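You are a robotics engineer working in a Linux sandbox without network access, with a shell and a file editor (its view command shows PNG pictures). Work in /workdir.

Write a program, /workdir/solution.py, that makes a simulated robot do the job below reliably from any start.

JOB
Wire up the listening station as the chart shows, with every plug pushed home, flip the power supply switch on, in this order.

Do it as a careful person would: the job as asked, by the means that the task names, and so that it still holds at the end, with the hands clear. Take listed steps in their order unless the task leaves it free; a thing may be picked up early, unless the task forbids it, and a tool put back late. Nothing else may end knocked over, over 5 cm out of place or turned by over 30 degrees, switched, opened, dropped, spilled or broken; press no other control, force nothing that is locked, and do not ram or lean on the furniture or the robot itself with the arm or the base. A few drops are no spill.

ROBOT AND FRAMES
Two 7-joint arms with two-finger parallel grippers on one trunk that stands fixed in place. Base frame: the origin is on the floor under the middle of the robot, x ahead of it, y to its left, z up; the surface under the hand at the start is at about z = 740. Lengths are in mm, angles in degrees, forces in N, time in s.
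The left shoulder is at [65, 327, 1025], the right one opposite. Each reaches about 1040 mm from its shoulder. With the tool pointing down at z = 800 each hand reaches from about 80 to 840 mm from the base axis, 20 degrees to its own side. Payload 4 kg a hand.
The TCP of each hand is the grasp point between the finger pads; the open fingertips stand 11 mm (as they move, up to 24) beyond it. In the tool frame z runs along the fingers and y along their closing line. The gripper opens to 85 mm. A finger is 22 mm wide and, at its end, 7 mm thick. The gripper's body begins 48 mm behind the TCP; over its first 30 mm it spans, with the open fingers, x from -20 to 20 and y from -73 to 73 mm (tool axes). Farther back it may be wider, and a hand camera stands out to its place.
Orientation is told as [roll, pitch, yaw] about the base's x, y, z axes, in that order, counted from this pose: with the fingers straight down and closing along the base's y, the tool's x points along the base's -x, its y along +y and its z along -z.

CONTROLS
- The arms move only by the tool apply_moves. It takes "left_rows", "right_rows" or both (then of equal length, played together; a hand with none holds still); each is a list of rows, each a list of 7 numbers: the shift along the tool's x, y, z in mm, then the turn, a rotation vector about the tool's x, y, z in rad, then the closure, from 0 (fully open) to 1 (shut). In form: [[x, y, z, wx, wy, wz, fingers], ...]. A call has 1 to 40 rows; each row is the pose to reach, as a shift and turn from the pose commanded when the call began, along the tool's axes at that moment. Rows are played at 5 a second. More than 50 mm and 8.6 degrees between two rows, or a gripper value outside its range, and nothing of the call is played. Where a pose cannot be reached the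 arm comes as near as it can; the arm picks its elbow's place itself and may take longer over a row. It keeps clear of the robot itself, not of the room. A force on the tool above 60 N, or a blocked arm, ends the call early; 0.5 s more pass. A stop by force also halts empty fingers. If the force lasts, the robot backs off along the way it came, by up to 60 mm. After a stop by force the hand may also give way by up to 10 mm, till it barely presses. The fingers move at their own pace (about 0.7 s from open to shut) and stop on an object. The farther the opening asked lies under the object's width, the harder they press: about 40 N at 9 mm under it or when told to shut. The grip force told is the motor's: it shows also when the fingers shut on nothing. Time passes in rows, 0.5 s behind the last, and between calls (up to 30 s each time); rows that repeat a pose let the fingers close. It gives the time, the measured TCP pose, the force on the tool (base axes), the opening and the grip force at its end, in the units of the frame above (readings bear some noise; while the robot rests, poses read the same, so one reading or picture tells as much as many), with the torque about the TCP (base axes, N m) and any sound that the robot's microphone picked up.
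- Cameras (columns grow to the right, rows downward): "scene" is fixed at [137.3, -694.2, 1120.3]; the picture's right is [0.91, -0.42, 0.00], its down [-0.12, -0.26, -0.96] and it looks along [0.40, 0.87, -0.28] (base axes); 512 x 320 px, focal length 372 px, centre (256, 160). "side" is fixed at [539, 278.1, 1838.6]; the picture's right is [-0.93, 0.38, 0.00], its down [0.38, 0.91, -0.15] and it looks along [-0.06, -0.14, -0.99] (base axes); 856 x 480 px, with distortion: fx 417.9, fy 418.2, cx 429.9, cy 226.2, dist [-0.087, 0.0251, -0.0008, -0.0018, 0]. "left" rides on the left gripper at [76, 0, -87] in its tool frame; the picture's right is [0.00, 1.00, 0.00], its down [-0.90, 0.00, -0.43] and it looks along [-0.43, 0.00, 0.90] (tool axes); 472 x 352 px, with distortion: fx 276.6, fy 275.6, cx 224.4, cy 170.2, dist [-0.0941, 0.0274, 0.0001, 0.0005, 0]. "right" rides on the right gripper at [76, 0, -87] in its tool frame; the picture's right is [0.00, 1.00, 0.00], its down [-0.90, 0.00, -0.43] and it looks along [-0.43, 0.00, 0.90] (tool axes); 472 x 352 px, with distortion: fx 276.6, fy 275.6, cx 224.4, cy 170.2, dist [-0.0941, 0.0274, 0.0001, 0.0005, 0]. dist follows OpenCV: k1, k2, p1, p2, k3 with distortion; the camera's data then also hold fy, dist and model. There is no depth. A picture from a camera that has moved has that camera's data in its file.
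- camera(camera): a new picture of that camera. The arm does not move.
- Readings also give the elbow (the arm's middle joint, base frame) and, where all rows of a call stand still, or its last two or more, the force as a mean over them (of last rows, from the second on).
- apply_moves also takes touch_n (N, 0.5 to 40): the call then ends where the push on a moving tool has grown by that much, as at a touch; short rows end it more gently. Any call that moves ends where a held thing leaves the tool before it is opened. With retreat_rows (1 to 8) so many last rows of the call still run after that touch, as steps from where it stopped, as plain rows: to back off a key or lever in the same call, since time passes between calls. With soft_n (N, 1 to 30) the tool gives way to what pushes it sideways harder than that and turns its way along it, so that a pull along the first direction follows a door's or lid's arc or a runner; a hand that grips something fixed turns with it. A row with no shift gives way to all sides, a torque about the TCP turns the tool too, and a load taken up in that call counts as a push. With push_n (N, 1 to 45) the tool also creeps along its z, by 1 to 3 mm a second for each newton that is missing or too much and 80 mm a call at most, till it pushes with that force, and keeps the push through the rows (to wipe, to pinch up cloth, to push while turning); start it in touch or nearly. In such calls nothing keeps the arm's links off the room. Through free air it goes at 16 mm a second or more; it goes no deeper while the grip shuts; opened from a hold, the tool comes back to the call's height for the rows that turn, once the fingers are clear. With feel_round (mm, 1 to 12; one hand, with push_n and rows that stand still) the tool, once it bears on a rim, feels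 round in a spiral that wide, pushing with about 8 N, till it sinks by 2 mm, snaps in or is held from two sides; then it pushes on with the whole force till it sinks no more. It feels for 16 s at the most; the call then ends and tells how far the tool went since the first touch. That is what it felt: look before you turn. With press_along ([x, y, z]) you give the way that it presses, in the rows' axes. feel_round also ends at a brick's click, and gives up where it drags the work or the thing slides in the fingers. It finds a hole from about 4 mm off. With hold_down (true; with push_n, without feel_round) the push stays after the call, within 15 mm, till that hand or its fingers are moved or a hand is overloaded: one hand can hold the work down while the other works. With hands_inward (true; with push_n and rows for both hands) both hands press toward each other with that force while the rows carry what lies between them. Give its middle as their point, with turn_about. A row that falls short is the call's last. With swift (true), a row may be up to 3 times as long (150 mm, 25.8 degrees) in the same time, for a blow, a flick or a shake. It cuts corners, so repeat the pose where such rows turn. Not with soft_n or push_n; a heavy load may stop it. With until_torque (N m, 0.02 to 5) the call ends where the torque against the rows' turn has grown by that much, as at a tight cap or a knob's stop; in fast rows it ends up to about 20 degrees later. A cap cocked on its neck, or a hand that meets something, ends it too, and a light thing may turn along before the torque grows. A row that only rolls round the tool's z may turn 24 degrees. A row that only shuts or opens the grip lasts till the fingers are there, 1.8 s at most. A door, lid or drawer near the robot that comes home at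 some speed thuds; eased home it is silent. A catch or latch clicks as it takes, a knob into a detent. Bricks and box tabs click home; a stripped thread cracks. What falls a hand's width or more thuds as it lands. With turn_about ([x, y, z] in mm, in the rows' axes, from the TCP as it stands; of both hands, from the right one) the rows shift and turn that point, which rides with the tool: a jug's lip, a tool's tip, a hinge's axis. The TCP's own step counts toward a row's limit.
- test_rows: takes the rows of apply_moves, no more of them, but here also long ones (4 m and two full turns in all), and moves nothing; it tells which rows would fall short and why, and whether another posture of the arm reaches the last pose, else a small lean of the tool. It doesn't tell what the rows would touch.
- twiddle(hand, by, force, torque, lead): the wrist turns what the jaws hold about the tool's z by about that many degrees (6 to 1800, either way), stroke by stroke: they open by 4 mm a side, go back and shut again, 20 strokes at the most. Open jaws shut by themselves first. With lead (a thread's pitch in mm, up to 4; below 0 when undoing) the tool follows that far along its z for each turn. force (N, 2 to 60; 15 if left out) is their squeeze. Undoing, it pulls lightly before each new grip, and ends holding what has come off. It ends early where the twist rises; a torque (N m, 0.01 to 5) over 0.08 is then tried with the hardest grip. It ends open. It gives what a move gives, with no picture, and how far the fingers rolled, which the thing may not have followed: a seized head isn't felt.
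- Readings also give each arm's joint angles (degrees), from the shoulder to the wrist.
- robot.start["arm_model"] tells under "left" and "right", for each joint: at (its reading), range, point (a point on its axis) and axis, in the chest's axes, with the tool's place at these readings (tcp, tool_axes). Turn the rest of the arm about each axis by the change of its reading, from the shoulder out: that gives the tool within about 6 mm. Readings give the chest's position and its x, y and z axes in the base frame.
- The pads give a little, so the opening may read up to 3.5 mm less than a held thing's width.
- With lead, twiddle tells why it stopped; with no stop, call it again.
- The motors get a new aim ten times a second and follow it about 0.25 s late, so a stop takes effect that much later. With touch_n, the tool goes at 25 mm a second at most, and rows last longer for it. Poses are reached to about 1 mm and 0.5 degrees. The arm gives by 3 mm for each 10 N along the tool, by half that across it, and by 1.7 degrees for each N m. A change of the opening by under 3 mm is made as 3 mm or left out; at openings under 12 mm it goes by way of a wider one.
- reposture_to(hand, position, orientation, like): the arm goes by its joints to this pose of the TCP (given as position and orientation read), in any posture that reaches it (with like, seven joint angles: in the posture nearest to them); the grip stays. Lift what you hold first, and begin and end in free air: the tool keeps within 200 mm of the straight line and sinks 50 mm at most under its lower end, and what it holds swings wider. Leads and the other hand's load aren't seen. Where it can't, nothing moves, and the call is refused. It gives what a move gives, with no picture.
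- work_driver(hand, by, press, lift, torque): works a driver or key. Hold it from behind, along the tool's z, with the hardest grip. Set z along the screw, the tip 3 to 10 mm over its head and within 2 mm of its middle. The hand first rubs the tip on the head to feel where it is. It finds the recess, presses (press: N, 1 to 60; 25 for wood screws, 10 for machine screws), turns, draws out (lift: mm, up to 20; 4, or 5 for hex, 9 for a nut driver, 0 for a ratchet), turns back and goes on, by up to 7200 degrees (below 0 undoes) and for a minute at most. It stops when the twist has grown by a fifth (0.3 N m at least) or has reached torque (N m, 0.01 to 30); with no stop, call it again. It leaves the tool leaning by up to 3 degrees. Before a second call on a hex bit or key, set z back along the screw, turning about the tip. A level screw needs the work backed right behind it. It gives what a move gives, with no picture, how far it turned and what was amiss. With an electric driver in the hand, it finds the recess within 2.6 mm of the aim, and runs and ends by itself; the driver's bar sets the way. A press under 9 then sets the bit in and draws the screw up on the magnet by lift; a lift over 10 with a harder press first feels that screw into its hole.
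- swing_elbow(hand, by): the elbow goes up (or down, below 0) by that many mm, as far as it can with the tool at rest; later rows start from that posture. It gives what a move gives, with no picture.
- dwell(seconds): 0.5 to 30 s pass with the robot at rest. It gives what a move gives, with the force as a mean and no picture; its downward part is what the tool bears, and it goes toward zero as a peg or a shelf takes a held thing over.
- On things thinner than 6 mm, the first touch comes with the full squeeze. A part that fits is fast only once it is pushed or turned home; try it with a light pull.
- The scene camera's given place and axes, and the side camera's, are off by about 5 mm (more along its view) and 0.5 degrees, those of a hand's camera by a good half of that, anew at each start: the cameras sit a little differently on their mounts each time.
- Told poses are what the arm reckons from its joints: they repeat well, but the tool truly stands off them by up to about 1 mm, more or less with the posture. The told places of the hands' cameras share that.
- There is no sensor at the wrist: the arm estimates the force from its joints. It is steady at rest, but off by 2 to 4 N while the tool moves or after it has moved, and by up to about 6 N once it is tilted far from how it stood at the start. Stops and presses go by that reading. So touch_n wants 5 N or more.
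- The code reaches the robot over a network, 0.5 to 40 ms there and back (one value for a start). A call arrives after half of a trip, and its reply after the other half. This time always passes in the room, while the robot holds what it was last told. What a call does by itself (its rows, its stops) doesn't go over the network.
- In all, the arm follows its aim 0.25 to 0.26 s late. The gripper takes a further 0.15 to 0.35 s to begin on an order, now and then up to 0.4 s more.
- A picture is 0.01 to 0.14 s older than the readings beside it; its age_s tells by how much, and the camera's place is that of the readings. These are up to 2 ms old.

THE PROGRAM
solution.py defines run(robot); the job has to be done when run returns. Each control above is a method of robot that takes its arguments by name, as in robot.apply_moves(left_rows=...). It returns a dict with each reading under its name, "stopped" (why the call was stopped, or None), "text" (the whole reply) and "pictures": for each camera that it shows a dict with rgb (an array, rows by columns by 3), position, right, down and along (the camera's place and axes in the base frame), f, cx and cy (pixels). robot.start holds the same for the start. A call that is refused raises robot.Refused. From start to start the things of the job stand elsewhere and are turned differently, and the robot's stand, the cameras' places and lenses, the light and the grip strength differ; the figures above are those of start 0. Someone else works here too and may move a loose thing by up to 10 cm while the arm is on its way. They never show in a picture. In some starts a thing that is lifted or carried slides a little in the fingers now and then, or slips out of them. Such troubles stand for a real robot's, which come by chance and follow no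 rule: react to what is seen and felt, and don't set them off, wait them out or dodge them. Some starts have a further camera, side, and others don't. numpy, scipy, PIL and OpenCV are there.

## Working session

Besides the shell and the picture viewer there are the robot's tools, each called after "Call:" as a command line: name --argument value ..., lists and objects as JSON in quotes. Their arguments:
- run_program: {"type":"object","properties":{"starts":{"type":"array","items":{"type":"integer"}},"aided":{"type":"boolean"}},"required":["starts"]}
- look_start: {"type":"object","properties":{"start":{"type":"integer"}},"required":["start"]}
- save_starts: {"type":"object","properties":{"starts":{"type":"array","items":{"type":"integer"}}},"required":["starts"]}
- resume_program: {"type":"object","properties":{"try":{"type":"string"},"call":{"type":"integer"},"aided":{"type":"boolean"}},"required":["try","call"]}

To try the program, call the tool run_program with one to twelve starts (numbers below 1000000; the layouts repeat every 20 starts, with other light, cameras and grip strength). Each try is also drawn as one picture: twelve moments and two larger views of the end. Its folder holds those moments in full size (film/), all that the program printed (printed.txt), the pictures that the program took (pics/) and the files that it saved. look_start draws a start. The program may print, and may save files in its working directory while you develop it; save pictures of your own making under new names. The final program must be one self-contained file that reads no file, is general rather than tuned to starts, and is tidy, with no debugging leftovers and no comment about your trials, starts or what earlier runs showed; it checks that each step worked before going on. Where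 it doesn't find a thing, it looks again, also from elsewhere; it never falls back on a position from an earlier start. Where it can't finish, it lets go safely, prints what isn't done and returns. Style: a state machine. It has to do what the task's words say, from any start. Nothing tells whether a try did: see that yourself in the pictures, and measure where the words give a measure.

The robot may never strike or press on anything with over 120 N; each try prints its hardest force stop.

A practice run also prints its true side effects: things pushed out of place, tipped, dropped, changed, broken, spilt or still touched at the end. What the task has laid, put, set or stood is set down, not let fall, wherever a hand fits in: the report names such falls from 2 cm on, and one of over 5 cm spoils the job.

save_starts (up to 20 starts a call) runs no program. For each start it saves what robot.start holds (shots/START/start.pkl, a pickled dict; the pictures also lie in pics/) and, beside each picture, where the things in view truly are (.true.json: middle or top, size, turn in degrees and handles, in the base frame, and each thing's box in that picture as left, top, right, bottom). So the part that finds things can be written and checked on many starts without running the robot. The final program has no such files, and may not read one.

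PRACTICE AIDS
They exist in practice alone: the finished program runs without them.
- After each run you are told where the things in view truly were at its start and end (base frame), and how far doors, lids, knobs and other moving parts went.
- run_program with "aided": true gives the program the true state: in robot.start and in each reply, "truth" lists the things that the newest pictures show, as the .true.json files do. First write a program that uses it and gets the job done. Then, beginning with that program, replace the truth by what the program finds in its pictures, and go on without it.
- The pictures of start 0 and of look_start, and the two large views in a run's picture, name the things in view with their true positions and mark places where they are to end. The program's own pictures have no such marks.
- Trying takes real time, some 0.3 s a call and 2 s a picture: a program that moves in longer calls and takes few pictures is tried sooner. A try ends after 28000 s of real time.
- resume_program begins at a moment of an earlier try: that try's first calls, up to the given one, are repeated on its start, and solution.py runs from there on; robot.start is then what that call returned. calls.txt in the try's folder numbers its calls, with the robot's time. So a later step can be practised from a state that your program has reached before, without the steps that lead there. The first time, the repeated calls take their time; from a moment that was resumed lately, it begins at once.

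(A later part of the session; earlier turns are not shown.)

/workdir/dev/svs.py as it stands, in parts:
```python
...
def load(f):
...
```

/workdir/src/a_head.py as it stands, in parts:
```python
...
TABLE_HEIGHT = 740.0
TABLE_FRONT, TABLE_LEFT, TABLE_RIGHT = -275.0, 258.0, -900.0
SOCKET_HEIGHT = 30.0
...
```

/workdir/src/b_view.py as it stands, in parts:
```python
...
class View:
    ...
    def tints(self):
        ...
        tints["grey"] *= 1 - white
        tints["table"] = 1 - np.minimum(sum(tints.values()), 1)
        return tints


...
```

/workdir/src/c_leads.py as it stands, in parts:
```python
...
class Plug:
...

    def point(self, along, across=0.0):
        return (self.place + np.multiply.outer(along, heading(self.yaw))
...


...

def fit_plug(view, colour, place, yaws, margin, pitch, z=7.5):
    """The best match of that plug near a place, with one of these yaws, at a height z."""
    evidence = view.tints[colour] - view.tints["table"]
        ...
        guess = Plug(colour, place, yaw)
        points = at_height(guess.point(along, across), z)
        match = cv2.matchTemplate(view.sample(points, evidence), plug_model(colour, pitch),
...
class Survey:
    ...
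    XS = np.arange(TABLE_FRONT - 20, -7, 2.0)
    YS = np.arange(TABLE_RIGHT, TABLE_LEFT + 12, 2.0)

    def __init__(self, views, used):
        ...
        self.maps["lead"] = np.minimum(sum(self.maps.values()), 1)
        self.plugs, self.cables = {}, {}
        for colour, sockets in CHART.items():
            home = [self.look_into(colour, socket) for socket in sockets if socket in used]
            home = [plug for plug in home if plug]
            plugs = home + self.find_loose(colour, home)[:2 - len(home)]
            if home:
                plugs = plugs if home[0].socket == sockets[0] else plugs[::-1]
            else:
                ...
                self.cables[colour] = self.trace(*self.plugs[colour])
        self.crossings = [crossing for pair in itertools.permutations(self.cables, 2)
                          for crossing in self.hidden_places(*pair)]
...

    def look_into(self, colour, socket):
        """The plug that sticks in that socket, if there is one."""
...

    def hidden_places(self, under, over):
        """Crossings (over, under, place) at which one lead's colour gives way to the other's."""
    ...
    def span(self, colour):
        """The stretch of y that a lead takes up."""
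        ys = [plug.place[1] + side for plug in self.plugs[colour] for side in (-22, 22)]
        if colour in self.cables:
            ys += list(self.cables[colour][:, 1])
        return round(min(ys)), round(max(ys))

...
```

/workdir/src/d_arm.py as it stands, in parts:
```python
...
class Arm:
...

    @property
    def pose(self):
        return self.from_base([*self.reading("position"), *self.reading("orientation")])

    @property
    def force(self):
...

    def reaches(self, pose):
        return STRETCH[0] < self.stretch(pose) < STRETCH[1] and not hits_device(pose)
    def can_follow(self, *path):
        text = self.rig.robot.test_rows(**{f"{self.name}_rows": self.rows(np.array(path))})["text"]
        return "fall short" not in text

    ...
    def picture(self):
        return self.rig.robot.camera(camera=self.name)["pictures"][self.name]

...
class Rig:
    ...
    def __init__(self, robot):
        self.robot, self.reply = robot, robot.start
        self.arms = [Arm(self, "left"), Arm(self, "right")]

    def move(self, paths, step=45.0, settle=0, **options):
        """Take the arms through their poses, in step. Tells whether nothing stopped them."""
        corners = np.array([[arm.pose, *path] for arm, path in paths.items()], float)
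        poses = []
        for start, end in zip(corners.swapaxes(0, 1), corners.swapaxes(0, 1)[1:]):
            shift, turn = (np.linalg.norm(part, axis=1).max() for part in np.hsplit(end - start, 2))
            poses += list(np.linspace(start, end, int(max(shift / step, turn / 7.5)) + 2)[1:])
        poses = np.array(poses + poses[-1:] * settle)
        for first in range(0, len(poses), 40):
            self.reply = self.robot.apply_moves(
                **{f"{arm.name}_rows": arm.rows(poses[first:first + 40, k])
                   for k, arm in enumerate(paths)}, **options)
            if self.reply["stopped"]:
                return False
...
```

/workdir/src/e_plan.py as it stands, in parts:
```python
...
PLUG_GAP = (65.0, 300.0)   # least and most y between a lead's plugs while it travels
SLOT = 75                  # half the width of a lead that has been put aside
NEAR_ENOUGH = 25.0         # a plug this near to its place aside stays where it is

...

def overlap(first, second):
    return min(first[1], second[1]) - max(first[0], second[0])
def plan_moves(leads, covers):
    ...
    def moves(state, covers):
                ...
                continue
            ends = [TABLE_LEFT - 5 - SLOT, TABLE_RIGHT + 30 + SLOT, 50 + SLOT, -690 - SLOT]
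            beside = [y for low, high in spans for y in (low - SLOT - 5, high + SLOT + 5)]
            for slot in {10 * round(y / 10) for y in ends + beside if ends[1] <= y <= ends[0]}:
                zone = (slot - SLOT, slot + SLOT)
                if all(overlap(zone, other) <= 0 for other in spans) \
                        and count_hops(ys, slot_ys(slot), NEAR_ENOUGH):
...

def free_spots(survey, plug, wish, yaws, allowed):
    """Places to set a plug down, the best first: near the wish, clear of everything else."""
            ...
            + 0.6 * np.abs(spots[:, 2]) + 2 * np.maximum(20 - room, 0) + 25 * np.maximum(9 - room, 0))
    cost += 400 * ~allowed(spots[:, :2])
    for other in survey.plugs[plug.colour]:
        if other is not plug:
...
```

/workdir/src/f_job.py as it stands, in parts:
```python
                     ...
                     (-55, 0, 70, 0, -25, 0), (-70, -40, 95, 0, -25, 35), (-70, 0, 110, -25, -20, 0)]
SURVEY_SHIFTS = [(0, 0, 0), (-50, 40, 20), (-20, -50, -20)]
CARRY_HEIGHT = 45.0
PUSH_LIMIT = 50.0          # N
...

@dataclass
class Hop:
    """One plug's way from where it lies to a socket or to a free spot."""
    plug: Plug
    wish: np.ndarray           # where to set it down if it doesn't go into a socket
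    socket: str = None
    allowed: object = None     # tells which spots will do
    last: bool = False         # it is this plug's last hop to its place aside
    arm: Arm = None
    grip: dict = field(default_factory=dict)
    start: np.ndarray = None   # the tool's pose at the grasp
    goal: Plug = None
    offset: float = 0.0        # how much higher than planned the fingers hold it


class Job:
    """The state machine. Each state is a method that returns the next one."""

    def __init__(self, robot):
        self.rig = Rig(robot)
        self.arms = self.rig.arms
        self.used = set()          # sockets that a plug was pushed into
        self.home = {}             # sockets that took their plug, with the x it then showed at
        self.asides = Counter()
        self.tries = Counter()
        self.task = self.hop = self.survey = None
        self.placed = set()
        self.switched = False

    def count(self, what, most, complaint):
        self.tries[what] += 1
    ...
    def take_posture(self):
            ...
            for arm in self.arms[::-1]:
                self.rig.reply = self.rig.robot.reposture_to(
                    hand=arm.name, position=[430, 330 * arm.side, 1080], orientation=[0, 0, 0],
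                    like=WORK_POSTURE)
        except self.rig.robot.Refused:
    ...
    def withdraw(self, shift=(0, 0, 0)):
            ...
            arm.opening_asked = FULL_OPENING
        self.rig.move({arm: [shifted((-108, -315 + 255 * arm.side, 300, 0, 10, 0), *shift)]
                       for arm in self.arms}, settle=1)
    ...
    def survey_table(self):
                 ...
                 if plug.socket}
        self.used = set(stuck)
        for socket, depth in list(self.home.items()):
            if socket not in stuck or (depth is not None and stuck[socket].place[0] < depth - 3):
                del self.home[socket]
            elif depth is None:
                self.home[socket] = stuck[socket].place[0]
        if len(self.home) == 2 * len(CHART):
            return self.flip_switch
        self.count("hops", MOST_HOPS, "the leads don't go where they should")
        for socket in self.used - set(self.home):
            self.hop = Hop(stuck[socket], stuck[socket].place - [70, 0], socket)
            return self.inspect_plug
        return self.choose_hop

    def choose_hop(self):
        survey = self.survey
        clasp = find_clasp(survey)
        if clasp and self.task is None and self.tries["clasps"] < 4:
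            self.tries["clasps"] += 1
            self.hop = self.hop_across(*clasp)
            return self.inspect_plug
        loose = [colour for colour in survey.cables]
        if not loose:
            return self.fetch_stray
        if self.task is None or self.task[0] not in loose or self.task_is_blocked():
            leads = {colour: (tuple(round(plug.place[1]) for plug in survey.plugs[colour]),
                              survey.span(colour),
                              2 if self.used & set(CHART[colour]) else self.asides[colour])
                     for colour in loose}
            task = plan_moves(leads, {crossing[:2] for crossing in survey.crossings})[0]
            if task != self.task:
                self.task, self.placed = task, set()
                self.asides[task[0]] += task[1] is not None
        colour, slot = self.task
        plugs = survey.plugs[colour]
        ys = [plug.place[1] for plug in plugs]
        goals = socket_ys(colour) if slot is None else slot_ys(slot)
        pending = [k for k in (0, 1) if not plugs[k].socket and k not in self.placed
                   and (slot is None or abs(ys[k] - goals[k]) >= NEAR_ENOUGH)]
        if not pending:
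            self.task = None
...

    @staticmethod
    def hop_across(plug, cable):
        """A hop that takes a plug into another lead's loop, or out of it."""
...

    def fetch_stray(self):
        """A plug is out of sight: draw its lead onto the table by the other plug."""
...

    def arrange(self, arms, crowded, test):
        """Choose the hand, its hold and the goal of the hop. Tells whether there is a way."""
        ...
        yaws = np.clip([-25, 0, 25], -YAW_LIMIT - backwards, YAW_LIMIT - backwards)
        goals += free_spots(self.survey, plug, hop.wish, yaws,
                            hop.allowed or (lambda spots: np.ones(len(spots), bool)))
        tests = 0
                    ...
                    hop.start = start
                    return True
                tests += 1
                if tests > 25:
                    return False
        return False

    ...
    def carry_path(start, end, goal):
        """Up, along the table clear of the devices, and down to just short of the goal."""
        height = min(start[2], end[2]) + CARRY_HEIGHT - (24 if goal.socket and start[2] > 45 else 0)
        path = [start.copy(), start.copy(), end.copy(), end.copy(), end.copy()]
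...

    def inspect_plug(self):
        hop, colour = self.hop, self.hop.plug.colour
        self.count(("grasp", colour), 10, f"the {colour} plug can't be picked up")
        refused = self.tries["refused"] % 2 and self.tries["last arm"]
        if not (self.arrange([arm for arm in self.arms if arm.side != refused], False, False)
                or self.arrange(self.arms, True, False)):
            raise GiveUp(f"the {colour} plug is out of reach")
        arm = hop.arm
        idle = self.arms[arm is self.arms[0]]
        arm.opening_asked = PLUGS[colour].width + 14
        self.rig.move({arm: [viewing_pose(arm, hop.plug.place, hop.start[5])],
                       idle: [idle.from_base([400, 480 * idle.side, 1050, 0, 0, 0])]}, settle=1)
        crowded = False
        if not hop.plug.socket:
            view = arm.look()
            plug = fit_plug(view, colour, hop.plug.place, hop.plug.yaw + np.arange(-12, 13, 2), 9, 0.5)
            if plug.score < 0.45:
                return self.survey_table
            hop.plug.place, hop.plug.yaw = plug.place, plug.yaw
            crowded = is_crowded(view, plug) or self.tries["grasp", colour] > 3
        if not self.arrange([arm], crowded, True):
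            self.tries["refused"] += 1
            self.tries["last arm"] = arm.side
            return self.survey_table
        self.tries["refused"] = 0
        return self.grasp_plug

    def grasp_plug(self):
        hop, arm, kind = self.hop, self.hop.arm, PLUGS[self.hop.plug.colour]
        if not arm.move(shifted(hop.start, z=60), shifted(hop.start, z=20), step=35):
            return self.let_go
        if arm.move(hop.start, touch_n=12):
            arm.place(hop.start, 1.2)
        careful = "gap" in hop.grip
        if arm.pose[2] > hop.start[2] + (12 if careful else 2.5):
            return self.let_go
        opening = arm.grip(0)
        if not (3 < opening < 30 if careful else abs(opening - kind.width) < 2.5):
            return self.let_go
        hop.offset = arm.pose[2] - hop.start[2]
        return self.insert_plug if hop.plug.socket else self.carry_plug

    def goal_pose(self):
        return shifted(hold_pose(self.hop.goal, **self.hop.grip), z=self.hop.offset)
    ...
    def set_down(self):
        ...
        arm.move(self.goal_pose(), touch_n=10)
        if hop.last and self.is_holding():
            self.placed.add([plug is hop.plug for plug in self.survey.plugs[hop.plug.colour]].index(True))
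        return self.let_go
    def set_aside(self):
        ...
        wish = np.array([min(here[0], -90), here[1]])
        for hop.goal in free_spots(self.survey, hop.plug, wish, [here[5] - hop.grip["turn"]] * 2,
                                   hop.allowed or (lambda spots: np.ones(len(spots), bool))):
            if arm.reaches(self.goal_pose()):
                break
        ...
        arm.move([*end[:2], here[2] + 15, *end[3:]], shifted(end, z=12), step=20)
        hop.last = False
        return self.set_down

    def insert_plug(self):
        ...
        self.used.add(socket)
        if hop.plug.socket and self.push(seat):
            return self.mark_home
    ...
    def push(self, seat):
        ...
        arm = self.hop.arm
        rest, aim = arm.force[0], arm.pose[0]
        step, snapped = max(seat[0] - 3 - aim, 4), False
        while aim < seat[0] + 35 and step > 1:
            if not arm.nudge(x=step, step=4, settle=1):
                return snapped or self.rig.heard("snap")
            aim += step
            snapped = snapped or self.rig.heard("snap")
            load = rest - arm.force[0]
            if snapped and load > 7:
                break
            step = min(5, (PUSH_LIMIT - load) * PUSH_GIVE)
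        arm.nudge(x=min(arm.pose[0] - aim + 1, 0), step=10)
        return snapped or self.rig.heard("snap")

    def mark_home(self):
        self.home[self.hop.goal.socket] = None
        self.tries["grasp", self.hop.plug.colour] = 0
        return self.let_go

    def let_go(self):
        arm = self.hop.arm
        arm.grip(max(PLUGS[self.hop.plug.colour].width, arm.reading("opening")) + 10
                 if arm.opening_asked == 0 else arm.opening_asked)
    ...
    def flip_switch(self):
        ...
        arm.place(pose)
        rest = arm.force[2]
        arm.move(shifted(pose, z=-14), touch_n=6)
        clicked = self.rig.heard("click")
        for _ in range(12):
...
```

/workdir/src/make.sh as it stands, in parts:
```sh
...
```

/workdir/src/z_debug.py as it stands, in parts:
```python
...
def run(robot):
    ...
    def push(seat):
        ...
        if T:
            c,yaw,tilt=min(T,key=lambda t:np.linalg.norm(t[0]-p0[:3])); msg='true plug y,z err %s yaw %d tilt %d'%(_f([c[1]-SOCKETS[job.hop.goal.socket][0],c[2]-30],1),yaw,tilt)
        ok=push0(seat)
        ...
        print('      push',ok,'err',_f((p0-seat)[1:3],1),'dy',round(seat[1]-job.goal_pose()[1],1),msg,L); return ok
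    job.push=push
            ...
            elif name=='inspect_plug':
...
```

View /workdir/dev/m.png

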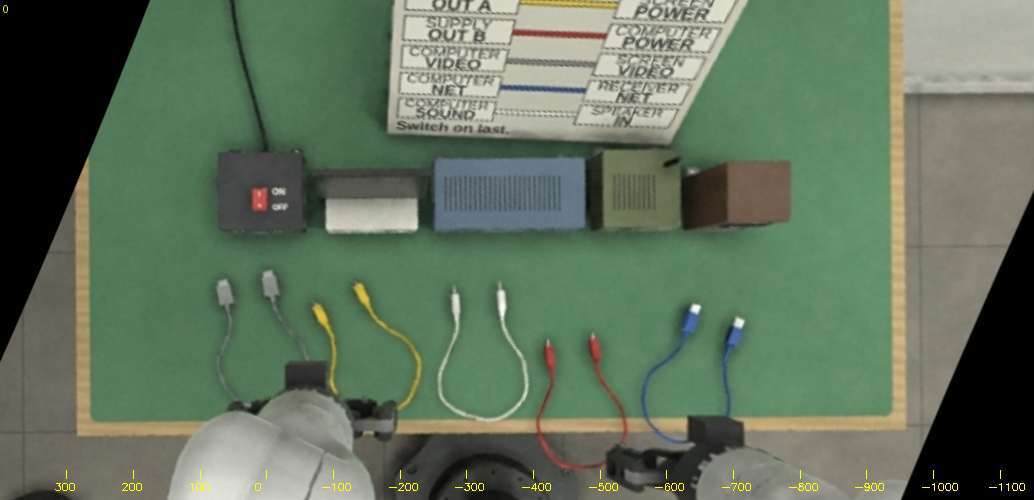

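```bash
cd /workdir; python3 dev/t1.py
```

```text
187 0.6844902 Plug(colour='blue', place=array([-155.99695442, -694.46298059]), yaw=np.float64(-18.0), score=0.3461236357688904, socket=None)
291 0.68800235 Plug(colour='blue', place=array([-148.44356526, -697.16708972]), yaw=np.float64(-15.0), score=0.328795850276947, socket=None)
356 0.75392205 Plug(colour='blue', place=array([-156.99261887, -694.30455745]), yaw=np.float64(-18.0), score=0.35718613862991333, socket=None)
480 0.69724035 Plug(colour='blue', place=array([-157.10222252, -692.77645714]), yaw=np.float64(-21.0), score=0.3212764263153076, socket=None)
579 0.9945994 Plug(colour='blue', place=array([-157.81973021, -694.62254741]), yaw=np.float64(-21.0), score=0.5578003525733948, socket=None)
('computer net', False) 0.0 0.0
('computer net', True) 0.99 1.0
('computer power', False) 0.0 0.0
('computer power', True) 0.97 0.99
('computer sound', False) 0.0 0.0
('computer sound', True) 1.0 1.0
('computer video', False) 0.04 0.1
('computer video', True) 0.92 1.0
('receiver net', False) 0.0 0.0
('receiver net', True) 0.99 1.0
('screen power', False) 0.0 0.0
('screen power', True) 0.98 1.0
('screen video', False) 0.09 0.12
('screen video', True) 0.96 1.0
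('speaker in', False) 0.0 0.0
('speaker in', True) 0.99 0.99
('supply out A', False) 0.0 0.0
('supply out A', True) 0.97 1.0
('supply out B', False) 0.0 0.0
('supply out B', True) 0.98 1.0
```

View /workdir/dev/m.png

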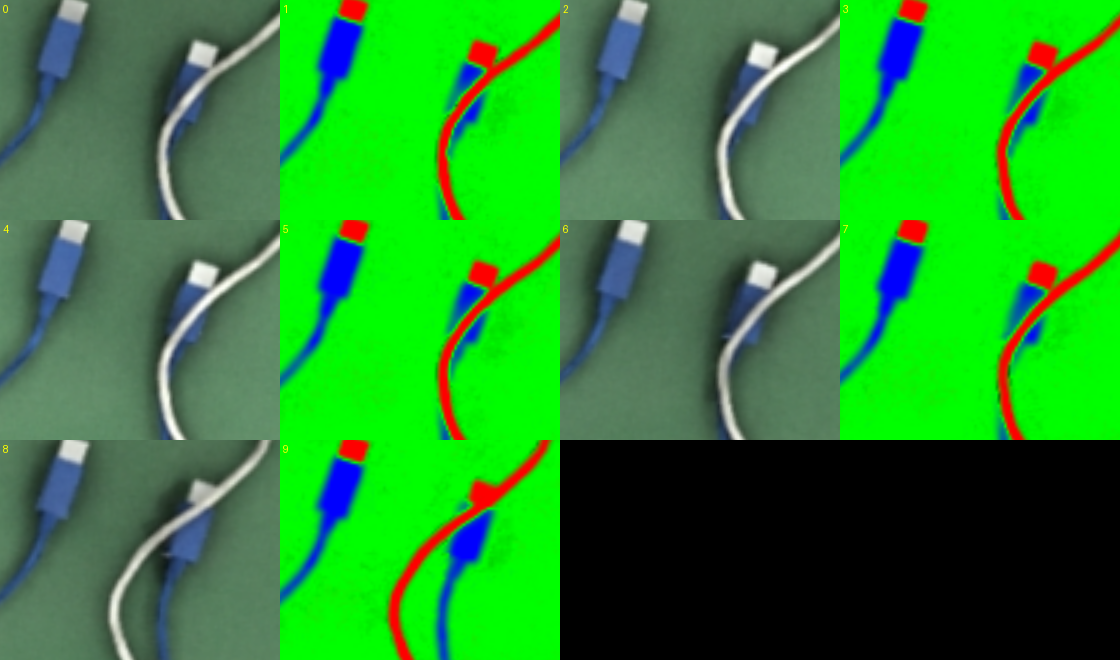

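```bash
cd /workdir; python3 - <<'EOF'
import re
s=open('src/b_view.py').read()
s=s.replace('''        tints["table"] = 1 - np.minimum(sum(tints.values()), 1)
''','''        mixed = strength / np.interp(hue, [-43, 4, 32, 92], [1.25, 1.45, 0.7, 0.7])
        tints["table"] = 1 - np.clip(sum(tints.values()), mixed, None).clip(0, 1).astype(np.float32)
''')
open('src/b_view.py','w').write(s)
EOF
cp solution.py dev/old_solution.py; cd src; ./make.sh debug; cd ..
cat > dev/t2.py <<'EOF'
from svs import *
import orth, old_solution as O
def cands(M,sv,colour,home):
    thick = cv2.blur(sv.maps[colour], (5, 5)); thick[(sv.XS < M.TABLE_FRONT + 4) | (sv.XS > -18)] = 0
    found=[]
    for _ in range(8):
        i, j = np.unravel_index(thick.argmax(), thick.shape)
        if thick[i, j] < 0.35: break
        thick[max(i - 8, 0):i + 9, max(j - 8, 0):j + 9] = 0
        place = np.array([sv.XS[i], sv.YS[j]]); view = sv.view_of(place)
        plug = M.fit_plug(view, colour, place, range(0, 360, 15), 14, 1.5)
        plug = M.fit_plug(view, colour, plug.place, plug.yaw + np.arange(-9, 10, 3), 3, 1.0)
        if all(np.linalg.norm(plug.place - sv.apparent(o)) > 35 for o in home): found.append(plug)
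    found.sort(key=lambda p:-p.score); out=[]
    for p in found:
        if all(np.linalg.norm(b.point(np.arange(-30,1,5))-p.place,axis=1).min()>14 for b in out): out.append(p)
    return out
sets=[([pickle.load(open(f'{d}/survey_{h}.pkl','rb')) for h in ('left','right')],set(),d) for d in orth.DIRS]
for f in sorted(glob.glob('runs/011_start0/sv_*.pkl')):
    D=pickle.load(open(f,'rb')); sets.append((D['P'],D['used'],f))
for M in (O,S):
    T=[];F=[]
    for P,used,name in sets:
        V=[M.View(p,p['mount'],p['station']) for p in P]; sv=M.Survey(V,used)
        for c in S.CHART:
            home=[M.seated_plug(c,s) for s in S.CHART[c] if s in used]; C=cands(M,sv,c,home); n=2-len(home)
            T+=[(round(p.score,2),c,name[-11:]) for p in C[:n]]; F+=[(round(p.score,2),c,name[-11:],p.place.astype(int).tolist()) for p in C[n:n+1]]
            if len(C)<n: print('missing',c,name)
    T.sort(); F.sort(reverse=True); print(M.__name__,'true',[t for t in T if t[1]!='blue'][:5],[t for t in T if t[1]=='blue'][:14:3],np.median([t[0] for t in T])); print(' false',F[:8])
EOF
python3 dev/t2.py
```

```text
1285 ../solution.py
old_solution true [(0.51, 'grey', '009_start12'), (0.53, 'grey', '009_start14'), (0.55, 'white', '/008_start4'), (0.57, 'yellow', '/009_start3'), (0.62, 'yellow', '/009_start3')] [(0.32, 'blue', '/sv_480.pkl'), (0.34, 'blue', '/sv_402.pkl'), (0.35, 'blue', '/sv_187.pkl'), (0.35, 'blue', '/sv_467.pkl'), (0.36, 'blue', '/sv_525.pkl')] 0.72
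 false [(0.49, 'white', '/sv_692.pkl', [-129, -707]), (0.48, 'yellow', '/sv_592.pkl', [-92, -133]), (0.48, 'white', '/sv_714.pkl', [-46, -430]), (0.48, 'white', '/sv_579.pkl', [-139, -700]), (0.47, 'yellow', '/sv_579.pkl', [-48, 30]), (0.47, 'white', '/sv_525.pkl', [-115, -744]), (0.47, 'white', '/sv_429.pkl', [-114, -745]), (0.46, 'white', '/sv_499.pkl', [-121, -736])]
solution true [(0.52, 'grey', '009_start12'), (0.53, 'grey', '009_start14'), (0.56, 'white', '/008_start4'), (0.57, 'yellow', '/009_start3'), (0.62, 'yellow', '/009_start3')] [(0.4, 'blue', '/sv_480.pkl'), (0.44, 'blue', '/sv_187.pkl'), (0.44, 'blue', '/sv_375.pkl'), (0.44, 'blue', '/sv_467.pkl'), (0.45, 'blue', '/sv_525.pkl')] 0.73
 false [(0.5, 'white', '/sv_692.pkl', [-129, -707]), (0.5, 'white', '/sv_579.pkl', [-142, -698]), (0.5, 'white', '/sv_553.pkl', [-145, -698]), (0.5, 'white', '/sv_402.pkl', [-145, -697]), (0.5, 'white', '/sv_326.pkl', [-145, -697]), (0.5, 'white', '/sv_187.pkl', [-145, -697]), (0.49, 'white', '/sv_525.pkl', [-145, -697]), (0.49, 'white', '/sv_467.pkl', [-145, -697])]
```

```bash
cd /workdir; python3 - <<'EOF'
import pickle
L=pickle.load(open('runs/011_start0/log.pkl','rb'))
seen=set()
for n,k,kw,r in L:
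    if k not in seen: seen.add(k); print(k,[a for a in r if not a.startswith(('left','right'))])
print([(n,r['heard']) for n,k,kw,r in L if 'heard' in r])
print([r['text'][-200:] for n,k,kw,r in L if n==204])
EOF
cp -r src dev/src_v1
python3 - <<'EOF'
def sub(path,pairs):
    s=open(path).read()
    for a,b in pairs:
        assert s.count(a)==1,(path,a,s.count(a))
        s=s.replace(a,b)
    open(path,'w').write(s)
sub('/workdir/src/a_head.py',[("-275.0, 258.0, -900.0","-275.0, 258.0, -930.0")])
sub('/workdir/src/b_view.py',[('''        mixed = strength / np.interp(hue, [-43, 4, 32, 92], [1.25, 1.45, 0.7, 0.7])
        tints["table"] = 1 - np.clip(sum(tints.values()), mixed, None).clip(0, 1).astype(np.float32)
''','''        blends = strength / np.interp(hue, [-43, 4, 32], [1.25, 1.45, 0.7]).astype(np.float32)
        tints["table"] = 1 - np.minimum(np.maximum(sum(tints.values()), blends), 1)
''')])
s=open('/workdir/src/c_leads.py').read()
a=s.index('        self.plugs, self.cables = {}, {}'); b=s.index('        self.crossings =')
s=s[:a]+'''        self.plugs, self.cables = {}, {}
        for colour, sockets in CHART.items():
            seated = [seated_plug(colour, socket) for socket in sockets if socket in used]
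            self.plugs[colour] = [plug for plug in seated if self.shows_seated(plug)]
            if len(self.plugs[colour]) < 2:
                self.follow_lead(colour)
'''+s[b:]
a=s.index('    def look_into('); b=s.index('    def hidden_places(')
s=s[:a]+'''    def shows_seated(self, plug):
        view = self.view_of(plug.place)
        body = plug.point(*np.meshgrid(np.arange(-12, 3), np.arange(-3, 4)))
        return view.sample(at_height(body, SOCKET_HEIGHT + 3), view.tints[plug.colour]).mean() > 0.45

    def find_loose(self, colour):
        """All that might be a loose plug of that colour, the likeliest first."""
        thick = cv2.blur(self.maps[colour], (5, 5))
        thick[(self.XS < TABLE_FRONT + 4) | (self.XS > -18)] = 0
        fits = []
        while len(fits) < 8 and thick.max() > 0.35:
            i, j = np.unravel_index(thick.argmax(), thick.shape)
            thick[max(i - 8, 0):i + 9, max(j - 8, 0):j + 9] = 0
            place = np.array([self.XS[i], self.YS[j]])
            view = self.view_of(place)
            plug = fit_plug(view, colour, place, range(0, 360, 15), 14, 1.5)
            fits.append(fit_plug(view, colour, plug.place, plug.yaw + np.arange(-9, 10, 3), 3, 1.0))
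        found = []
        for plug in sorted(fits, key=lambda plug: -plug.score):
            taken = [self.apparent(other, along) for other in self.plugs[colour] + found
                     for along in (-30, -15, 0)]
            if plug.score > 0.3 and all(np.linalg.norm(plug.place - spot) > 15 for spot in taken):
                found.append(plug)
        return found

    def follow_lead(self, colour):
        """Take the surest plug, and as the other one that which leaves least cable unexplained."""
        ends = self.plugs[colour] + self.find_loose(colour)
        if len(ends) < 2:
            return

        def merit(option):
            cells = self.cell(option[1])
            return (option[0].score + 0.006 * (self.maps[colour][cells] > 0.35).sum()
                    - 0.012 * (self.maps["lead"][cells] < 0.15).sum())

        first = ends[0]
        second, cable = max(zip(ends[1:], self.trace(first, ends[1:])), key=merit)
        is_left = first.socket == CHART[colour][0] if first.socket else first.y > second.y
        order = 1 if is_left else -1
        self.plugs[colour], self.cables[colour] = [first, second][::order], cable[::order]

    def trace(self, start, ends):
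        """For each end, the cheapest way there along the lead's colour, as points 2 mm apart."""
        own = self.maps[start.colour]
        cost = 1 / (np.minimum(own / 0.7, 1) ** 2 + 0.04 * self.maps["lead"] + 0.015)
        cost[self.XS < TABLE_FRONT + 2] = 3
        nodes = np.arange(cost.size).reshape(cost.shape)
        links = [(nodes[1:], nodes[:-1], 1), (nodes[:, 1:], nodes[:, :-1], 1),
                 (nodes[1:, 1:], nodes[:-1, :-1], 1.41), (nodes[1:, :-1], nodes[:-1, 1:], 1.41)]
        tails, heads = (np.concatenate([link[k].ravel() for link in links]) for k in (0, 1))
        lengths = np.concatenate([np.full(link[0].size, link[2]) for link in links])
        graph = sparse.csr_matrix((lengths * (cost.flat[tails] + cost.flat[heads]), (tails, heads)),
                                  shape=(cost.size, cost.size))
        first, *lasts = (nodes[self.cell(self.apparent(plug, -BODY / 2))] for plug in [start, *ends])
        before = dijkstra(graph, directed=False, indices=first, return_predecessors=True)[1]
        body = np.linspace(BODY / 2, -BODY / 2, 14)
        for end, last in zip(ends, lasts):
            way = [last]
            while way[-1] != first:
                way.append(before[way[-1]])
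            i, j = np.unravel_index(way[::-1], cost.shape)
            points = np.vstack([start.point(body), np.stack([self.XS[i], self.YS[j]], -1),
                                end.point(body[::-1])])
            yield ndimage.gaussian_filter1d(points, 2, axis=0, mode="nearest")

'''+s[b:]
s=s.replace('''    def point(self, along, across=0.0):''','''    @property
    def y(self):
        return self.place[1]

    def point(self, along, across=0.0):''')
s=s.replace('''        ys = [plug.place[1] + side for plug in self.plugs[colour] for side in (-22, 22)]
        if colour in self.cables:
            ys += list(self.cables[colour][:, 1])
''','''        ys = [plug.y + side for plug in self.plugs[colour] for side in (-22, 22)]
        ys += list(self.cables[colour][:, 1])
''')
s=s.replace("YS = np.arange(TABLE_RIGHT, TABLE_LEFT + 12, 2.0)","YS = np.arange(TABLE_RIGHT, TABLE_LEFT + 4, 2.0)")
s=s.replace('''def fit_plug(view, colour, place, yaws, margin, pitch, z=7.5):
    """The best match of that plug near a place, with one of these yaws, at a height z."""''','''def fit_plug(view, colour, place, yaws, margin, pitch):
    """The best match of that plug on the table near a place, with one of these yaws."""''').replace("at_height(guess.point(along, across), z)","at_height(guess.point(along, across), 7.5)")
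open('/workdir/src/c_leads.py','w').write(s)

sub('/workdir/src/d_arm.py',[
('''        return self.rig.robot.camera(camera=self.name)["pictures"][self.name]''','''        return self.rig.call("camera", camera=self.name)["pictures"][self.name]'''),
('''        text = self.rig.robot.test_rows(**{f"{self.name}_rows": self.rows(np.array(path))})["text"]
        return "fall short" not in text''','''        reply = self.rig.call("test_rows", **{f"{self.name}_rows": self.rows(np.array(path))})
        return "fall short" not in reply["text"]'''),
('''        self.arms = [Arm(self, "left"), Arm(self, "right")]
''','''        self.arms = [Arm(self, "left"), Arm(self, "right")]
        self.sounds = ""

    def call(self, control, **arguments):
        reply = getattr(self.robot, control)(**arguments)
        self.sounds += f" {reply.get('heard', '')}"
        return reply

    def heard(self, sound):
        """Whether that sound has come since it was last asked for."""
        came, self.sounds = sound in self.sounds, self.sounds.replace(sound, "").strip()
        return came
'''),
('''            self.reply = self.robot.apply_moves(
                **{f"{arm.name}_rows": arm.rows(poses[first:first + 40, k])
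                   for k, arm in enumerate(paths)}, **options)
''','''            rows = {f"{arm.name}_rows": arm.rows(poses[first:first + 40, k])
                    for k, arm in enumerate(paths)}
            self.reply = self.call("apply_moves", **rows, **options)
'''),
('''        return True

    def heard(self, sound):
        return sound in str(self.reply.get("heard", ""))
''','''        return True
'''),
('''    def reaches(self, pose):''','''    def parking_pose(self):
        return self.from_base([400, 480 * self.side, 1050, 0, 0, 0])

    def reaches(self, pose):'''),
])
sub('/workdir/src/e_plan.py',[
('''SLOT = 75                  # half the width of a lead that has been put aside
''','''SLOT = 62                  # half the width of a lead that has been put aside
LAG = 60                   # how far its loop stays behind on the way there
'''),
('''def overlap(first, second):''','''def slot_span(slot, ys):
    """The stretch of y that a lead will take up in a slot, coming from these ys."""
    lag = min(max(sum(ys) // 2 - slot, -LAG), LAG)
    return slot - SLOT + min(lag, 0), slot + SLOT + max(lag, 0)


def overlap(first, second):'''),
('''            ends = [TABLE_LEFT - 5 - SLOT, TABLE_RIGHT + 30 + SLOT, 50 + SLOT, -690 - SLOT]
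            beside = [y for low, high in spans for y in (low - SLOT - 5, high + SLOT + 5)]
            for slot in {10 * round(y / 10) for y in ends + beside if ends[1] <= y <= ends[0]}:
                zone = (slot - SLOT, slot + SLOT)
''','''            ends = [TABLE_RIGHT + 15 + SLOT, TABLE_LEFT - 5 - SLOT]
            beside = [y for low, high in spans for room in (SLOT + 5, SLOT + LAG + 5)
                      for y in (low - room, high + room)]
            for slot in {10 * round(y / 10) for y in ends + beside if ends[0] <= y <= ends[1]}:
                zone = slot_span(slot, ys)
'''),
('''def free_spots(survey, plug, wish, yaws, allowed):''','''def free_spots(survey, plug, wish, yaws, allowed=None):'''),
('''    cost += 400 * ~allowed(spots[:, :2])
''','''    if allowed:
        cost += 400 * ~allowed(spots[:, :2])
'''),
])
s=open('/workdir/src/f_job.py').read()
s=s.replace("SURVEY_SHIFTS = [(0, 0, 0), (-50, 40, 20), (-20, -50, -20)]","SURVEY_SHIFTS = [(0, 0, 0), (15, 40, 25), (20, -40, 25)]")
s=s.replace("CARRY_HEIGHT = 45.0","CARRY_HEIGHT = 42.0")
s=s.replace('''@dataclass
class Hop:''','''@dataclass
class Task:
    """A lead on its way to its sockets, or to a slot aside."""
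    colour: str
    slot: int = None
    placed: set = field(default_factory=set, compare=False)   # its plugs that have got there

    @property
    def goals(self):
        return socket_ys(self.colour) if self.slot is None else slot_ys(self.slot)

    def pending(self, survey):
        """Which of its plugs still have to move."""
        if self.colour not in survey.cables:
            return []
        return [k for k, plug in enumerate(survey.plugs[self.colour])
                if not plug.socket and k not in self.placed
                and (self.slot is None or abs(plug.y - self.goals[k]) >= NEAR_ENOUGH)]

    def is_blocked(self, survey):
        return any(overlap(self.goals[::-1], survey.span(other)) > 10
                   for other in survey.cables if other != self.colour)


@dataclass
class Hop:''')
s=s.replace('''    last: bool = False         # it is this plug's last hop to its place aside
''','''    places: int = None         # which plug of the task's lead it brings to its slot
''')
a=s.index('        self.used = set()  '); b=s.index('    def count(')
s=s[:a]+'''        self.used = set()      # sockets that a plug was pushed into
        self.home = set()      # sockets in which it snapped home
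        self.shaken = set()    # sockets in which it was home when something popped
        self.tries = Counter()
        self.survey = self.task = self.hop = self.unfit_arm = None
        self.switched = False

'''+s[b:]
s=s.replace('''                self.rig.reply = self.rig.robot.reposture_to(
                    hand=arm.name, position=[430, 330 * arm.side, 1080], orientation=[0, 0, 0],
                    like=WORK_POSTURE)''','''                self.rig.reply = self.rig.call(
                    "reposture_to", hand=arm.name, position=[430, 330 * arm.side, 1080],
                    orientation=[0, 0, 0], like=WORK_POSTURE)''')
s=s.replace("(-108, -315 + 255 * arm.side, 300, 0, 10, 0)","(-108, -330 + 275 * arm.side, 300, 0, 10, 0)")
a=s.index('        self.used = set(stuck)'); b=s.index('    @staticmethod\n    def hop_across')
s=s[:a]+'''        self.used = set(stuck)
        if self.rig.heard("pop") and self.home <= self.used:
            self.shaken, self.home = self.shaken | self.home, set()
        self.home &= self.used
        self.shaken &= self.used
        if len(self.home) == 2 * len(CHART):
            return self.flip_switch
        self.count("hops", MOST_HOPS, "the leads don't go where they should")
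        for socket in sorted(self.used - self.home):
            self.hop = Hop(stuck[socket], stuck[socket].place - [70, 0], socket)
            return self.inspect_plug
        if not self.survey.cables:
            raise GiveUp("a plug wasn't found")
        return self.choose_task

    def choose_task(self):
        survey = self.survey
        if self.task and not self.task.pending(survey):
            self.task = None
        clasp = self.task is None and find_clasp(survey)
        if clasp and self.tries["clasps"] < 4:
            self.tries["clasps"] += 1
            self.hop = self.hop_across(*clasp)
            return self.inspect_plug
        if self.task is None or self.task.is_blocked(survey):
            leads = {colour: (tuple(round(plug.y) for plug in survey.plugs[colour]),
                              survey.span(colour),
                              2 if self.used & set(CHART[colour]) else self.tries["aside", colour])
                     for colour in survey.cables}
            task = Task(*plan_moves(leads, {crossing[:2] for crossing in survey.crossings})[0])
            if task != self.task:
                self.task = task
                self.tries["aside", task.colour] += task.slot is not None
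        return self.choose_hop if self.task.pending(survey) else self.choose_task

    def choose_hop(self):
        task = self.task
        plugs = self.survey.plugs[task.colour]
        ys = [plug.y for plug in plugs]
        k, y = next_hop(ys, task.goals, task.pending(self.survey))
        last, side = y == task.goals[k], 1 if k == 0 else -1
        self.hop = Hop(plugs[k], np.array([-70.0 if last else -100.0, y]),
                       allowed=lambda spots: side * (spots[:, 1] - ys[1 - k]) > 50)
        if last and task.slot is None:
            self.hop.socket = CHART[task.colour][k]
        elif last:
            self.hop.places = k
        return self.inspect_plug

'''+s[b:]
a=s.index('    def fetch_stray('); b=s.index('    def arrange(')
s=s[:a]+s[b:]
s=s.replace('''        goals += free_spots(self.survey, plug, hop.wish, yaws,
                            hop.allowed or (lambda spots: np.ones(len(spots), bool)))''','''        goals += free_spots(self.survey, plug, hop.wish, yaws, hop.allowed)''')
s=s.replace("CARRY_HEIGHT - (24 if","CARRY_HEIGHT - (22 if")
a=s.index('    def inspect_plug('); b=s.index('    def goal_pose(')
s=s[:a]+'''    def inspect_plug(self):
        hop, colour = self.hop, self.hop.plug.colour
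        misses = self.count(("grasp", colour), 12, f"the {colour} plug can't be picked up")
        fit_arms = [arm for arm in self.arms if arm is not self.unfit_arm]
        if not (self.arrange(fit_arms, False, False) or self.arrange(self.arms, True, False)):
            raise GiveUp(f"the {colour} plug is out of reach")
        arm = hop.arm
        idle = self.arms[arm is self.arms[0]]
        arm.opening_asked = PLUGS[colour].width + 14
        self.rig.move({arm: [viewing_pose(arm, hop.plug.place, hop.start[5])],
                       idle: [idle.parking_pose()]}, settle=1)
        careful = False
        if not hop.plug.socket:
            view = arm.look()
            plug = fit_plug(view, colour, hop.plug.place, hop.plug.yaw + np.arange(-12, 13, 2), 9, 0.5)
            if plug.score < (0.5 if misses < 2 else 0.2):
                return self.survey_table
            hop.plug.place, hop.plug.yaw = plug.place, plug.yaw
            careful = is_crowded(view, plug) or plug.score < 0.5 or misses > 2
        self.unfit_arm = None if self.arrange([arm], careful, True) else arm
        return self.survey_table if self.unfit_arm else self.grasp_plug

    def grasp_plug(self):
        hop, arm, kind = self.hop, self.hop.arm, PLUGS[self.hop.plug.colour]
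        if not arm.move(shifted(hop.start, z=60), shifted(hop.start, z=20), step=35):
            return self.let_go
        if arm.move(hop.start, touch_n=12):
            arm.place(hop.start, 1.2)
        careful = "gap" in hop.grip
        if arm.pose[2] > hop.start[2] + (12 if careful else 2.5):
            return self.let_go
        opening = arm.grip(0)
        if not self.is_holding():
            self.used.discard(hop.plug.socket)
        if not (3 < opening < 30 if careful else abs(opening - kind.width) < 2.5):
            return self.let_go
        hop.offset = arm.pose[2] - hop.start[2]
        return self.insert_plug if hop.plug.socket else self.carry_plug

'''+s[b:]
s=s.replace('''        if hop.last and self.is_holding():
            self.placed.add([plug is hop.plug for plug in self.survey.plugs[hop.plug.colour]].index(True))''','''        if hop.places is not None and self.is_holding():
            self.task.placed.add(hop.places)''')
s=s.replace('''        for hop.goal in free_spots(self.survey, hop.plug, wish, [here[5] - hop.grip["turn"]] * 2,
                                   hop.allowed or (lambda spots: np.ones(len(spots), bool))):
''','''        yaw = here[5] - hop.grip["turn"]
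        for hop.goal in free_spots(self.survey, hop.plug, wish, [yaw], hop.allowed):
''').replace("        hop.last = False\n","        hop.places = None\n")
s=s.replace("if hop.plug.socket and self.push(seat):","if hop.plug.socket and (self.push(seat) or socket in self.shaken):")
a=s.index('        rest, aim = arm.force[0], arm.pose[0]'); b=s.index('    def let_go(')
s=s[:a]+'''        rest, aim = arm.force[0], arm.pose[0]
        step, snapped = max(seat[0] - 3 - aim, 4), False
        self.rig.heard("snap")
        while step > 1 and arm.pose[0] < seat[0] + 4:
            if not arm.nudge(x=step, step=4, settle=1):
                return snapped or self.rig.heard("snap")
            aim += step
            snapped = snapped or self.rig.heard("snap")
            load = rest - arm.force[0]
            if snapped and load > 7:
                break
            step = min(5, (PUSH_LIMIT - load) * PUSH_GIVE, seat[0] + 30 - aim)
        arm.nudge(x=min(arm.pose[0] - aim + 1, 0), step=10)
        return snapped or self.rig.heard("snap")

    def mark_home(self):
        self.home.add(self.hop.goal.socket)
        self.shaken.discard(self.hop.goal.socket)
        self.tries["grasp", self.hop.plug.colour] = 0
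        return self.let_go

'''+s[b:]
s=s.replace('''                       idle: [idle.from_base([400, 480 * idle.side, 1050, 0, 0, 0])]}, settle=1)''','''                       idle: [idle.parking_pose()]}, settle=1)''')
s=s.replace('''        rest = arm.force[2]
''','''        rest = arm.force[2]
        self.rig.heard("click")
''')
open('/workdir/src/f_job.py','w').write(s)
EOF
grep -n "def grid" -A4 src/a_head.py
```

```text
reposture_to ['stopped', 'text', 'time', 'chest position', 'chest axes', 'truth']
apply_moves ['stopped', 'text', 'time', 'chest position', 'chest axes', 'truth']
camera ['stopped', 'text', 'taken', 'truth']
test_rows ['stopped', 'text', 'every row is in reach', 'truth']
[(66, 'snap'), (85, 'snap'), (142, 'pop'), (149, 'snap'), (205, 'pop'), (344, 'snap'), (390, 'snap'), (417, 'snap'), (513, 'snap'), (541, 'snap'), (633, 'snap'), (653, 'snap'), (686, 'snap'), (708, 'snap'), (724, 'click')]
['0.0, 1024.8]\nchest axes: [[1.0, -0.0001, 0.0001], [0.0001, 1.0, 0.0], [-0.0001, 0.0, 1.0]]\nstops so far: 1\nstopped in row 2 (left hand): the arm was blocked; the commanded pose is now the measured one']
120:def grid(xs, ys, zs):
121-    """All points of these coordinates; single values give no axis."""
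122-    return np.stack(np.meshgrid(xs, ys, zs, indexing="ij"), -1).squeeze().astype(float)
123-
124-
```

```bash
cd /workdir; python3 - <<'EOF'
s=open('src/z_debug.py').read()
a=s.index("                seat=' '.join("); b=s.index("            elif name=='inspect_plug':")
s=s[:a]+'''                low=[(p.colour,_f(p.place),round(p.score,2)) for pl in sv.plugs.values() for p in pl if not p.socket and p.score<.55]
                miss=[c for c,pl in sv.plugs.items() if len(pl)<2]
                note=' '.join(str(x) for x in ([o[0]+'>'+u[0] for o,u,_ in sv.crossings] or '',low or '',('MISSING',miss) if miss else '',('NOT HOME',job.used-job.home) if job.home!=job.used else '') if x)
                last='sv%d h%d %s'%(px.n,len(job.home),note)
                if nx=='flip_switch': print(tag,last)
'''+s[b:]
s=s.replace("print(tag,'HOP',job.task,h.plug.colour,","print(tag.split()[0],last,'|',job.task and job.task.slot,h.plug.colour,")
s=s.replace(",h.arm.name,{k:v",",h.arm.name[0],{k:v")
s=s.replace("'fetch_stray','locate_station'","'locate_station'")
s=s.replace("""print('      push',ok,'err',_f((p0-seat)[1:3],1),'dy',round(seat[1]-job.goal_pose()[1],1),msg,L); return ok""","""print('      push',ok,'dy',round(seat[1]-job.goal_pose()[1],1),msg,[l for l in L if len(l)>2] if ok else L); return ok""")
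s=s.replace("'true plug y,z err %s yaw %d tilt %d'","'yz %s yaw %d tilt %d'")
open('src/z_debug.py','w').write(s)
EOF
cd src; ./make.sh debug; cd ..
cat > dev/t3.py <<'EOF'
from svs import *
import orth, time, old_solution as O
sets=[([pickle.load(open(f'{d}/survey_{h}.pkl','rb')) for h in ('left','right')],set(),d) for d in orth.DIRS]
for f in sorted(glob.glob('runs/011_start0/sv_*.pkl')):
    D=pickle.load(open(f,'rb')); sets.append((D['P'],D['used'],f))
for P,used,name in sets:
    t=time.time(); a=S.Survey([S.View(p,p['mount'],p['station']) for p in P],used); t=time.time()-t
    b=O.Survey([O.View(p,p['mount'],p['station']) for p in P],used)
    d=[(c,[(p.place.round().tolist(),round(p.score,2),p.socket) for p in a.plugs[c]]) for c in S.CHART if len(a.plugs[c])!=len(b.plugs[c]) or any(np.linalg.norm(p.place-q.place)>(3 if not p.socket else 15) for p,q in zip(a.plugs[c],b.plugs[c]))]
    ca,cb=[sorted(x[:2] for x in s.crossings) for s in (a,b)]
    if d or ca!=cb: print(name[-11:],'%.1f'%t,d,ca if ca!=cb else '',cb if ca!=cb else '')
    if 'start' in name[-11:]:
        leads={c:(tuple(round(p.y) for p in a.plugs[c]),a.span(c),0) for c in a.cables}; t=time.time()
        print(name[-8:],[(c[0],s) for c,s in S.plan_moves(leads,{x[:2] for x in a.crossings})],'%.1f'%(time.time()-t))
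EOF
python3 dev/t3.py 2>&1 | cut -c1-220
```

```text
1324 ../solution.py
8_start1 [('r', -460), ('b', -630), ('r', -420), ('b', -590), ('g', 190), ('y', 0), ('y', None), ('w', -230), ('g', -40), ('w', -820), ('g', None), ('r', None), ('b', None), ('w', None)] 0.4
9_start3 [('g', 190), ('y', None), ('r', -100), ('b', -850), ('w', None), ('r', None), ('b', None), ('g', None)] 0.3
/008_start4 0.9 [('red', [([-168.0, -485.0], 0.71, None), ([-287.0, -579.0], 0.32, None)])]  
8_start4 [('g', 190), ('y', None), ('r', -80), ('w', -530), ('r', None), ('b', -850), ('w', None), ('b', None), ('g', None)] 0.3
9_start5 [('w', -350), ('r', -500), ('b', -850), ('b', -710), ('r', -580), ('w', -390), ('g', 190), ('y', None), ('r', None), ('w', None), ('b', None), ('g', None)] 0.3
8_start6 [('r', -440), ('b', -620), ('y', 160), ('w', -310), ('g', -160), ('y', 90), ('g', -40), ('w', -230), ('r', -480), ('b', -850), ('w', None), ('g', None), ('r', None), ('b', None), ('y', None)] 0.5
9_start7 [('b', -850), ('w', -660), ('r', -470), ('r', -230), ('w', None), ('b', -480), ('g', 190), ('y', None), ('r', None), ('b', None), ('g', None)] 0.3
9_start8 [('r', 90), ('w', -480), ('b', -850), ('w', None), ('g', -160), ('r', 190), ('g', -480), ('y', None), ('g', None), ('b', None), ('r', None)] 0.3
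_start10 [('r', 180), ('w', -490), ('b', -850), ('w', None), ('b', None), ('r', 120), ('g', -340), ('y', None), ('g', None), ('r', None)] 0.4
_start11 [('g', 190), ('y', None), ('r', 0), ('b', None), ('w', None), ('r', None), ('g', None)] 0.2
009_start12 0.9 [('red', [([-165.0, -529.0], 0.66, None), ([-251.0, -564.0], 0.33, None)])]  
_start12 [('y', 80), ('w', -810), ('g', None), ('y', None), ('r', None), ('b', None), ('w', None)] 0.3
_start13 [('g', 190), ('y', None), ('w', -420), ('r', None), ('b', -850), ('w', None), ('b', None), ('g', None)] 0.3
_start14 [('w', -330), ('b', -850), ('r', -600), ('w', -410), ('r', -540), ('y', -220), ('g', 190), ('y', None), ('r', None), ('w', None), ('b', None), ('g', None)] 0.4
_start15 [('g', 190), ('y', None), ('b', -850), ('w', -660), ('r', None), ('g', None), ('w', None), ('b', None)] 0.3
009_start17 0.9 [('white', [([-156.0, -338.0], 0.76, None), ([-244.0, -383.0], 0.4, None)])]  
_start17 [('g', 190), ('y', None), ('r', None), ('b', -850), ('w', None), ('b', None), ('g', None)] 0.3
_start18 [('g', 190), ('y', None), ('b', -850), ('r', None), ('w', None), ('b', None), ('g', None)] 0.3
/sv_187.pkl 0.9 [('yellow', [([-28.0, 35.0], 0.45, None), ([-14.0, -130.0], 0.0, 'screen power')]), ('blue', [([-134.0, -630.0], 0.76, None), ([-156.0, -694.0], 0.44, None)])] [('white', 'blue')] []
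/sv_291.pkl 0.9 [('blue', [([-135.0, -629.0], 0.76, None), ([-157.0, -694.0], 0.44, None)])] [('white', 'blue')] []
/sv_326.pkl 0.9 [('blue', [([-134.0, -630.0], 0.76, None), ([-157.0, -694.0], 0.44, None)])] [('white', 'blue')] []
/sv_356.pkl 0.9 [('yellow', [([-32.0, 32.0], 0.43, None), ([-14.0, -130.0], 0.0, 'screen power')]), ('blue', [([-135.0, -630.0], 0.75, None), ([-156.0, -694.0], 0.45, None)])] [('white', 'blue')] []
/sv_375.pkl 0.9 [('yellow', [([-26.0, 34.0], 0.38, None), ([-14.0, -130.0], 0.0, 'screen power')]), ('blue', [([-134.0, -630.0], 0.76, None), ([-157.0, -694.0], 0.44, None)])] [('white', 'blue')] []
/sv_402.pkl 0.9 [('yellow', [([-32.0, 32.0], 0.43, None), ([-14.0, -130.0], 0.0, 'screen power')]), ('red', [([-101.0, -189.0], 0.73, None), ([-26.0, -277.0], 0.34, None)]), ('blue', [([-135.0, -629.0], 0.76, None), ([-1
/sv_429.pkl 0.9 [('yellow', [([-26.0, 33.0], 0.38, None), ([-14.0, -130.0], 0.0, 'screen power')]), ('red', [([-14.0, -26.0], 0.0, 'supply out B'), ([-25.0, -276.0], 0.35, None)]), ('blue', [([-135.0, -630.0], 0.75, None
/sv_448.pkl 0.9 [('yellow', [([-47.0, 32.0], 0.45, None), ([-14.0, -130.0], 0.0, 'screen power')]), ('red', [([-14.0, -26.0], 0.0, 'supply out B'), ([-26.0, -278.0], 0.39, None)]), ('blue', [([-134.0, -630.0], 0.75, None
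/sv_467.pkl 0.9 [('yellow', [([-29.0, 33.0], 0.36, None), ([-14.0, -130.0], 0.0, 'screen power')]), ('red', [([-14.0, -26.0], 0.0, 'supply out B'), ([-28.0, -277.0], 0.38, None)]), ('blue', [([-134.0, -630.0], 0.75, None
/sv_480.pkl 0.6 [('blue', [([-135.0, -630.0], 0.75, None), ([-157.0, -693.0], 0.4, None)])] [('white', 'blue')] []
/sv_499.pkl 0.9 [('yellow', [([-47.0, 32.0], 0.44, None), ([-14.0, -130.0], 0.0, 'screen power')]), ('red', [([-14.0, -26.0], 0.0, 'supply out B'), ([-55.0, -274.0], 0.36, None)]), ('blue', [([-135.0, -629.0], 0.76, None
/sv_525.pkl 0.9 [('yellow', [([-32.0, 32.0], 0.45, None), ([-14.0, -130.0], 0.0, 'screen power')]), ('red', [([-14.0, -26.0], 0.0, 'supply out B'), ([-22.0, -277.0], 0.44, None)]), ('blue', [([-134.0, -630.0], 0.74, None
/sv_553.pkl 0.8 [('yellow', [([-47.0, 32.0], 0.41, None), ([-14.0, -130.0], 0.0, 'screen power')]), ('red', [([-14.0, -26.0], 0.0, 'supply out B'), ([-25.0, -276.0], 0.33, None)]), ('blue', [([-135.0, -630.0], 0.76, None
/sv_579.pkl 0.5 [] [('white', 'blue'), ('white', 'blue')] [('white', 'blue')]
```

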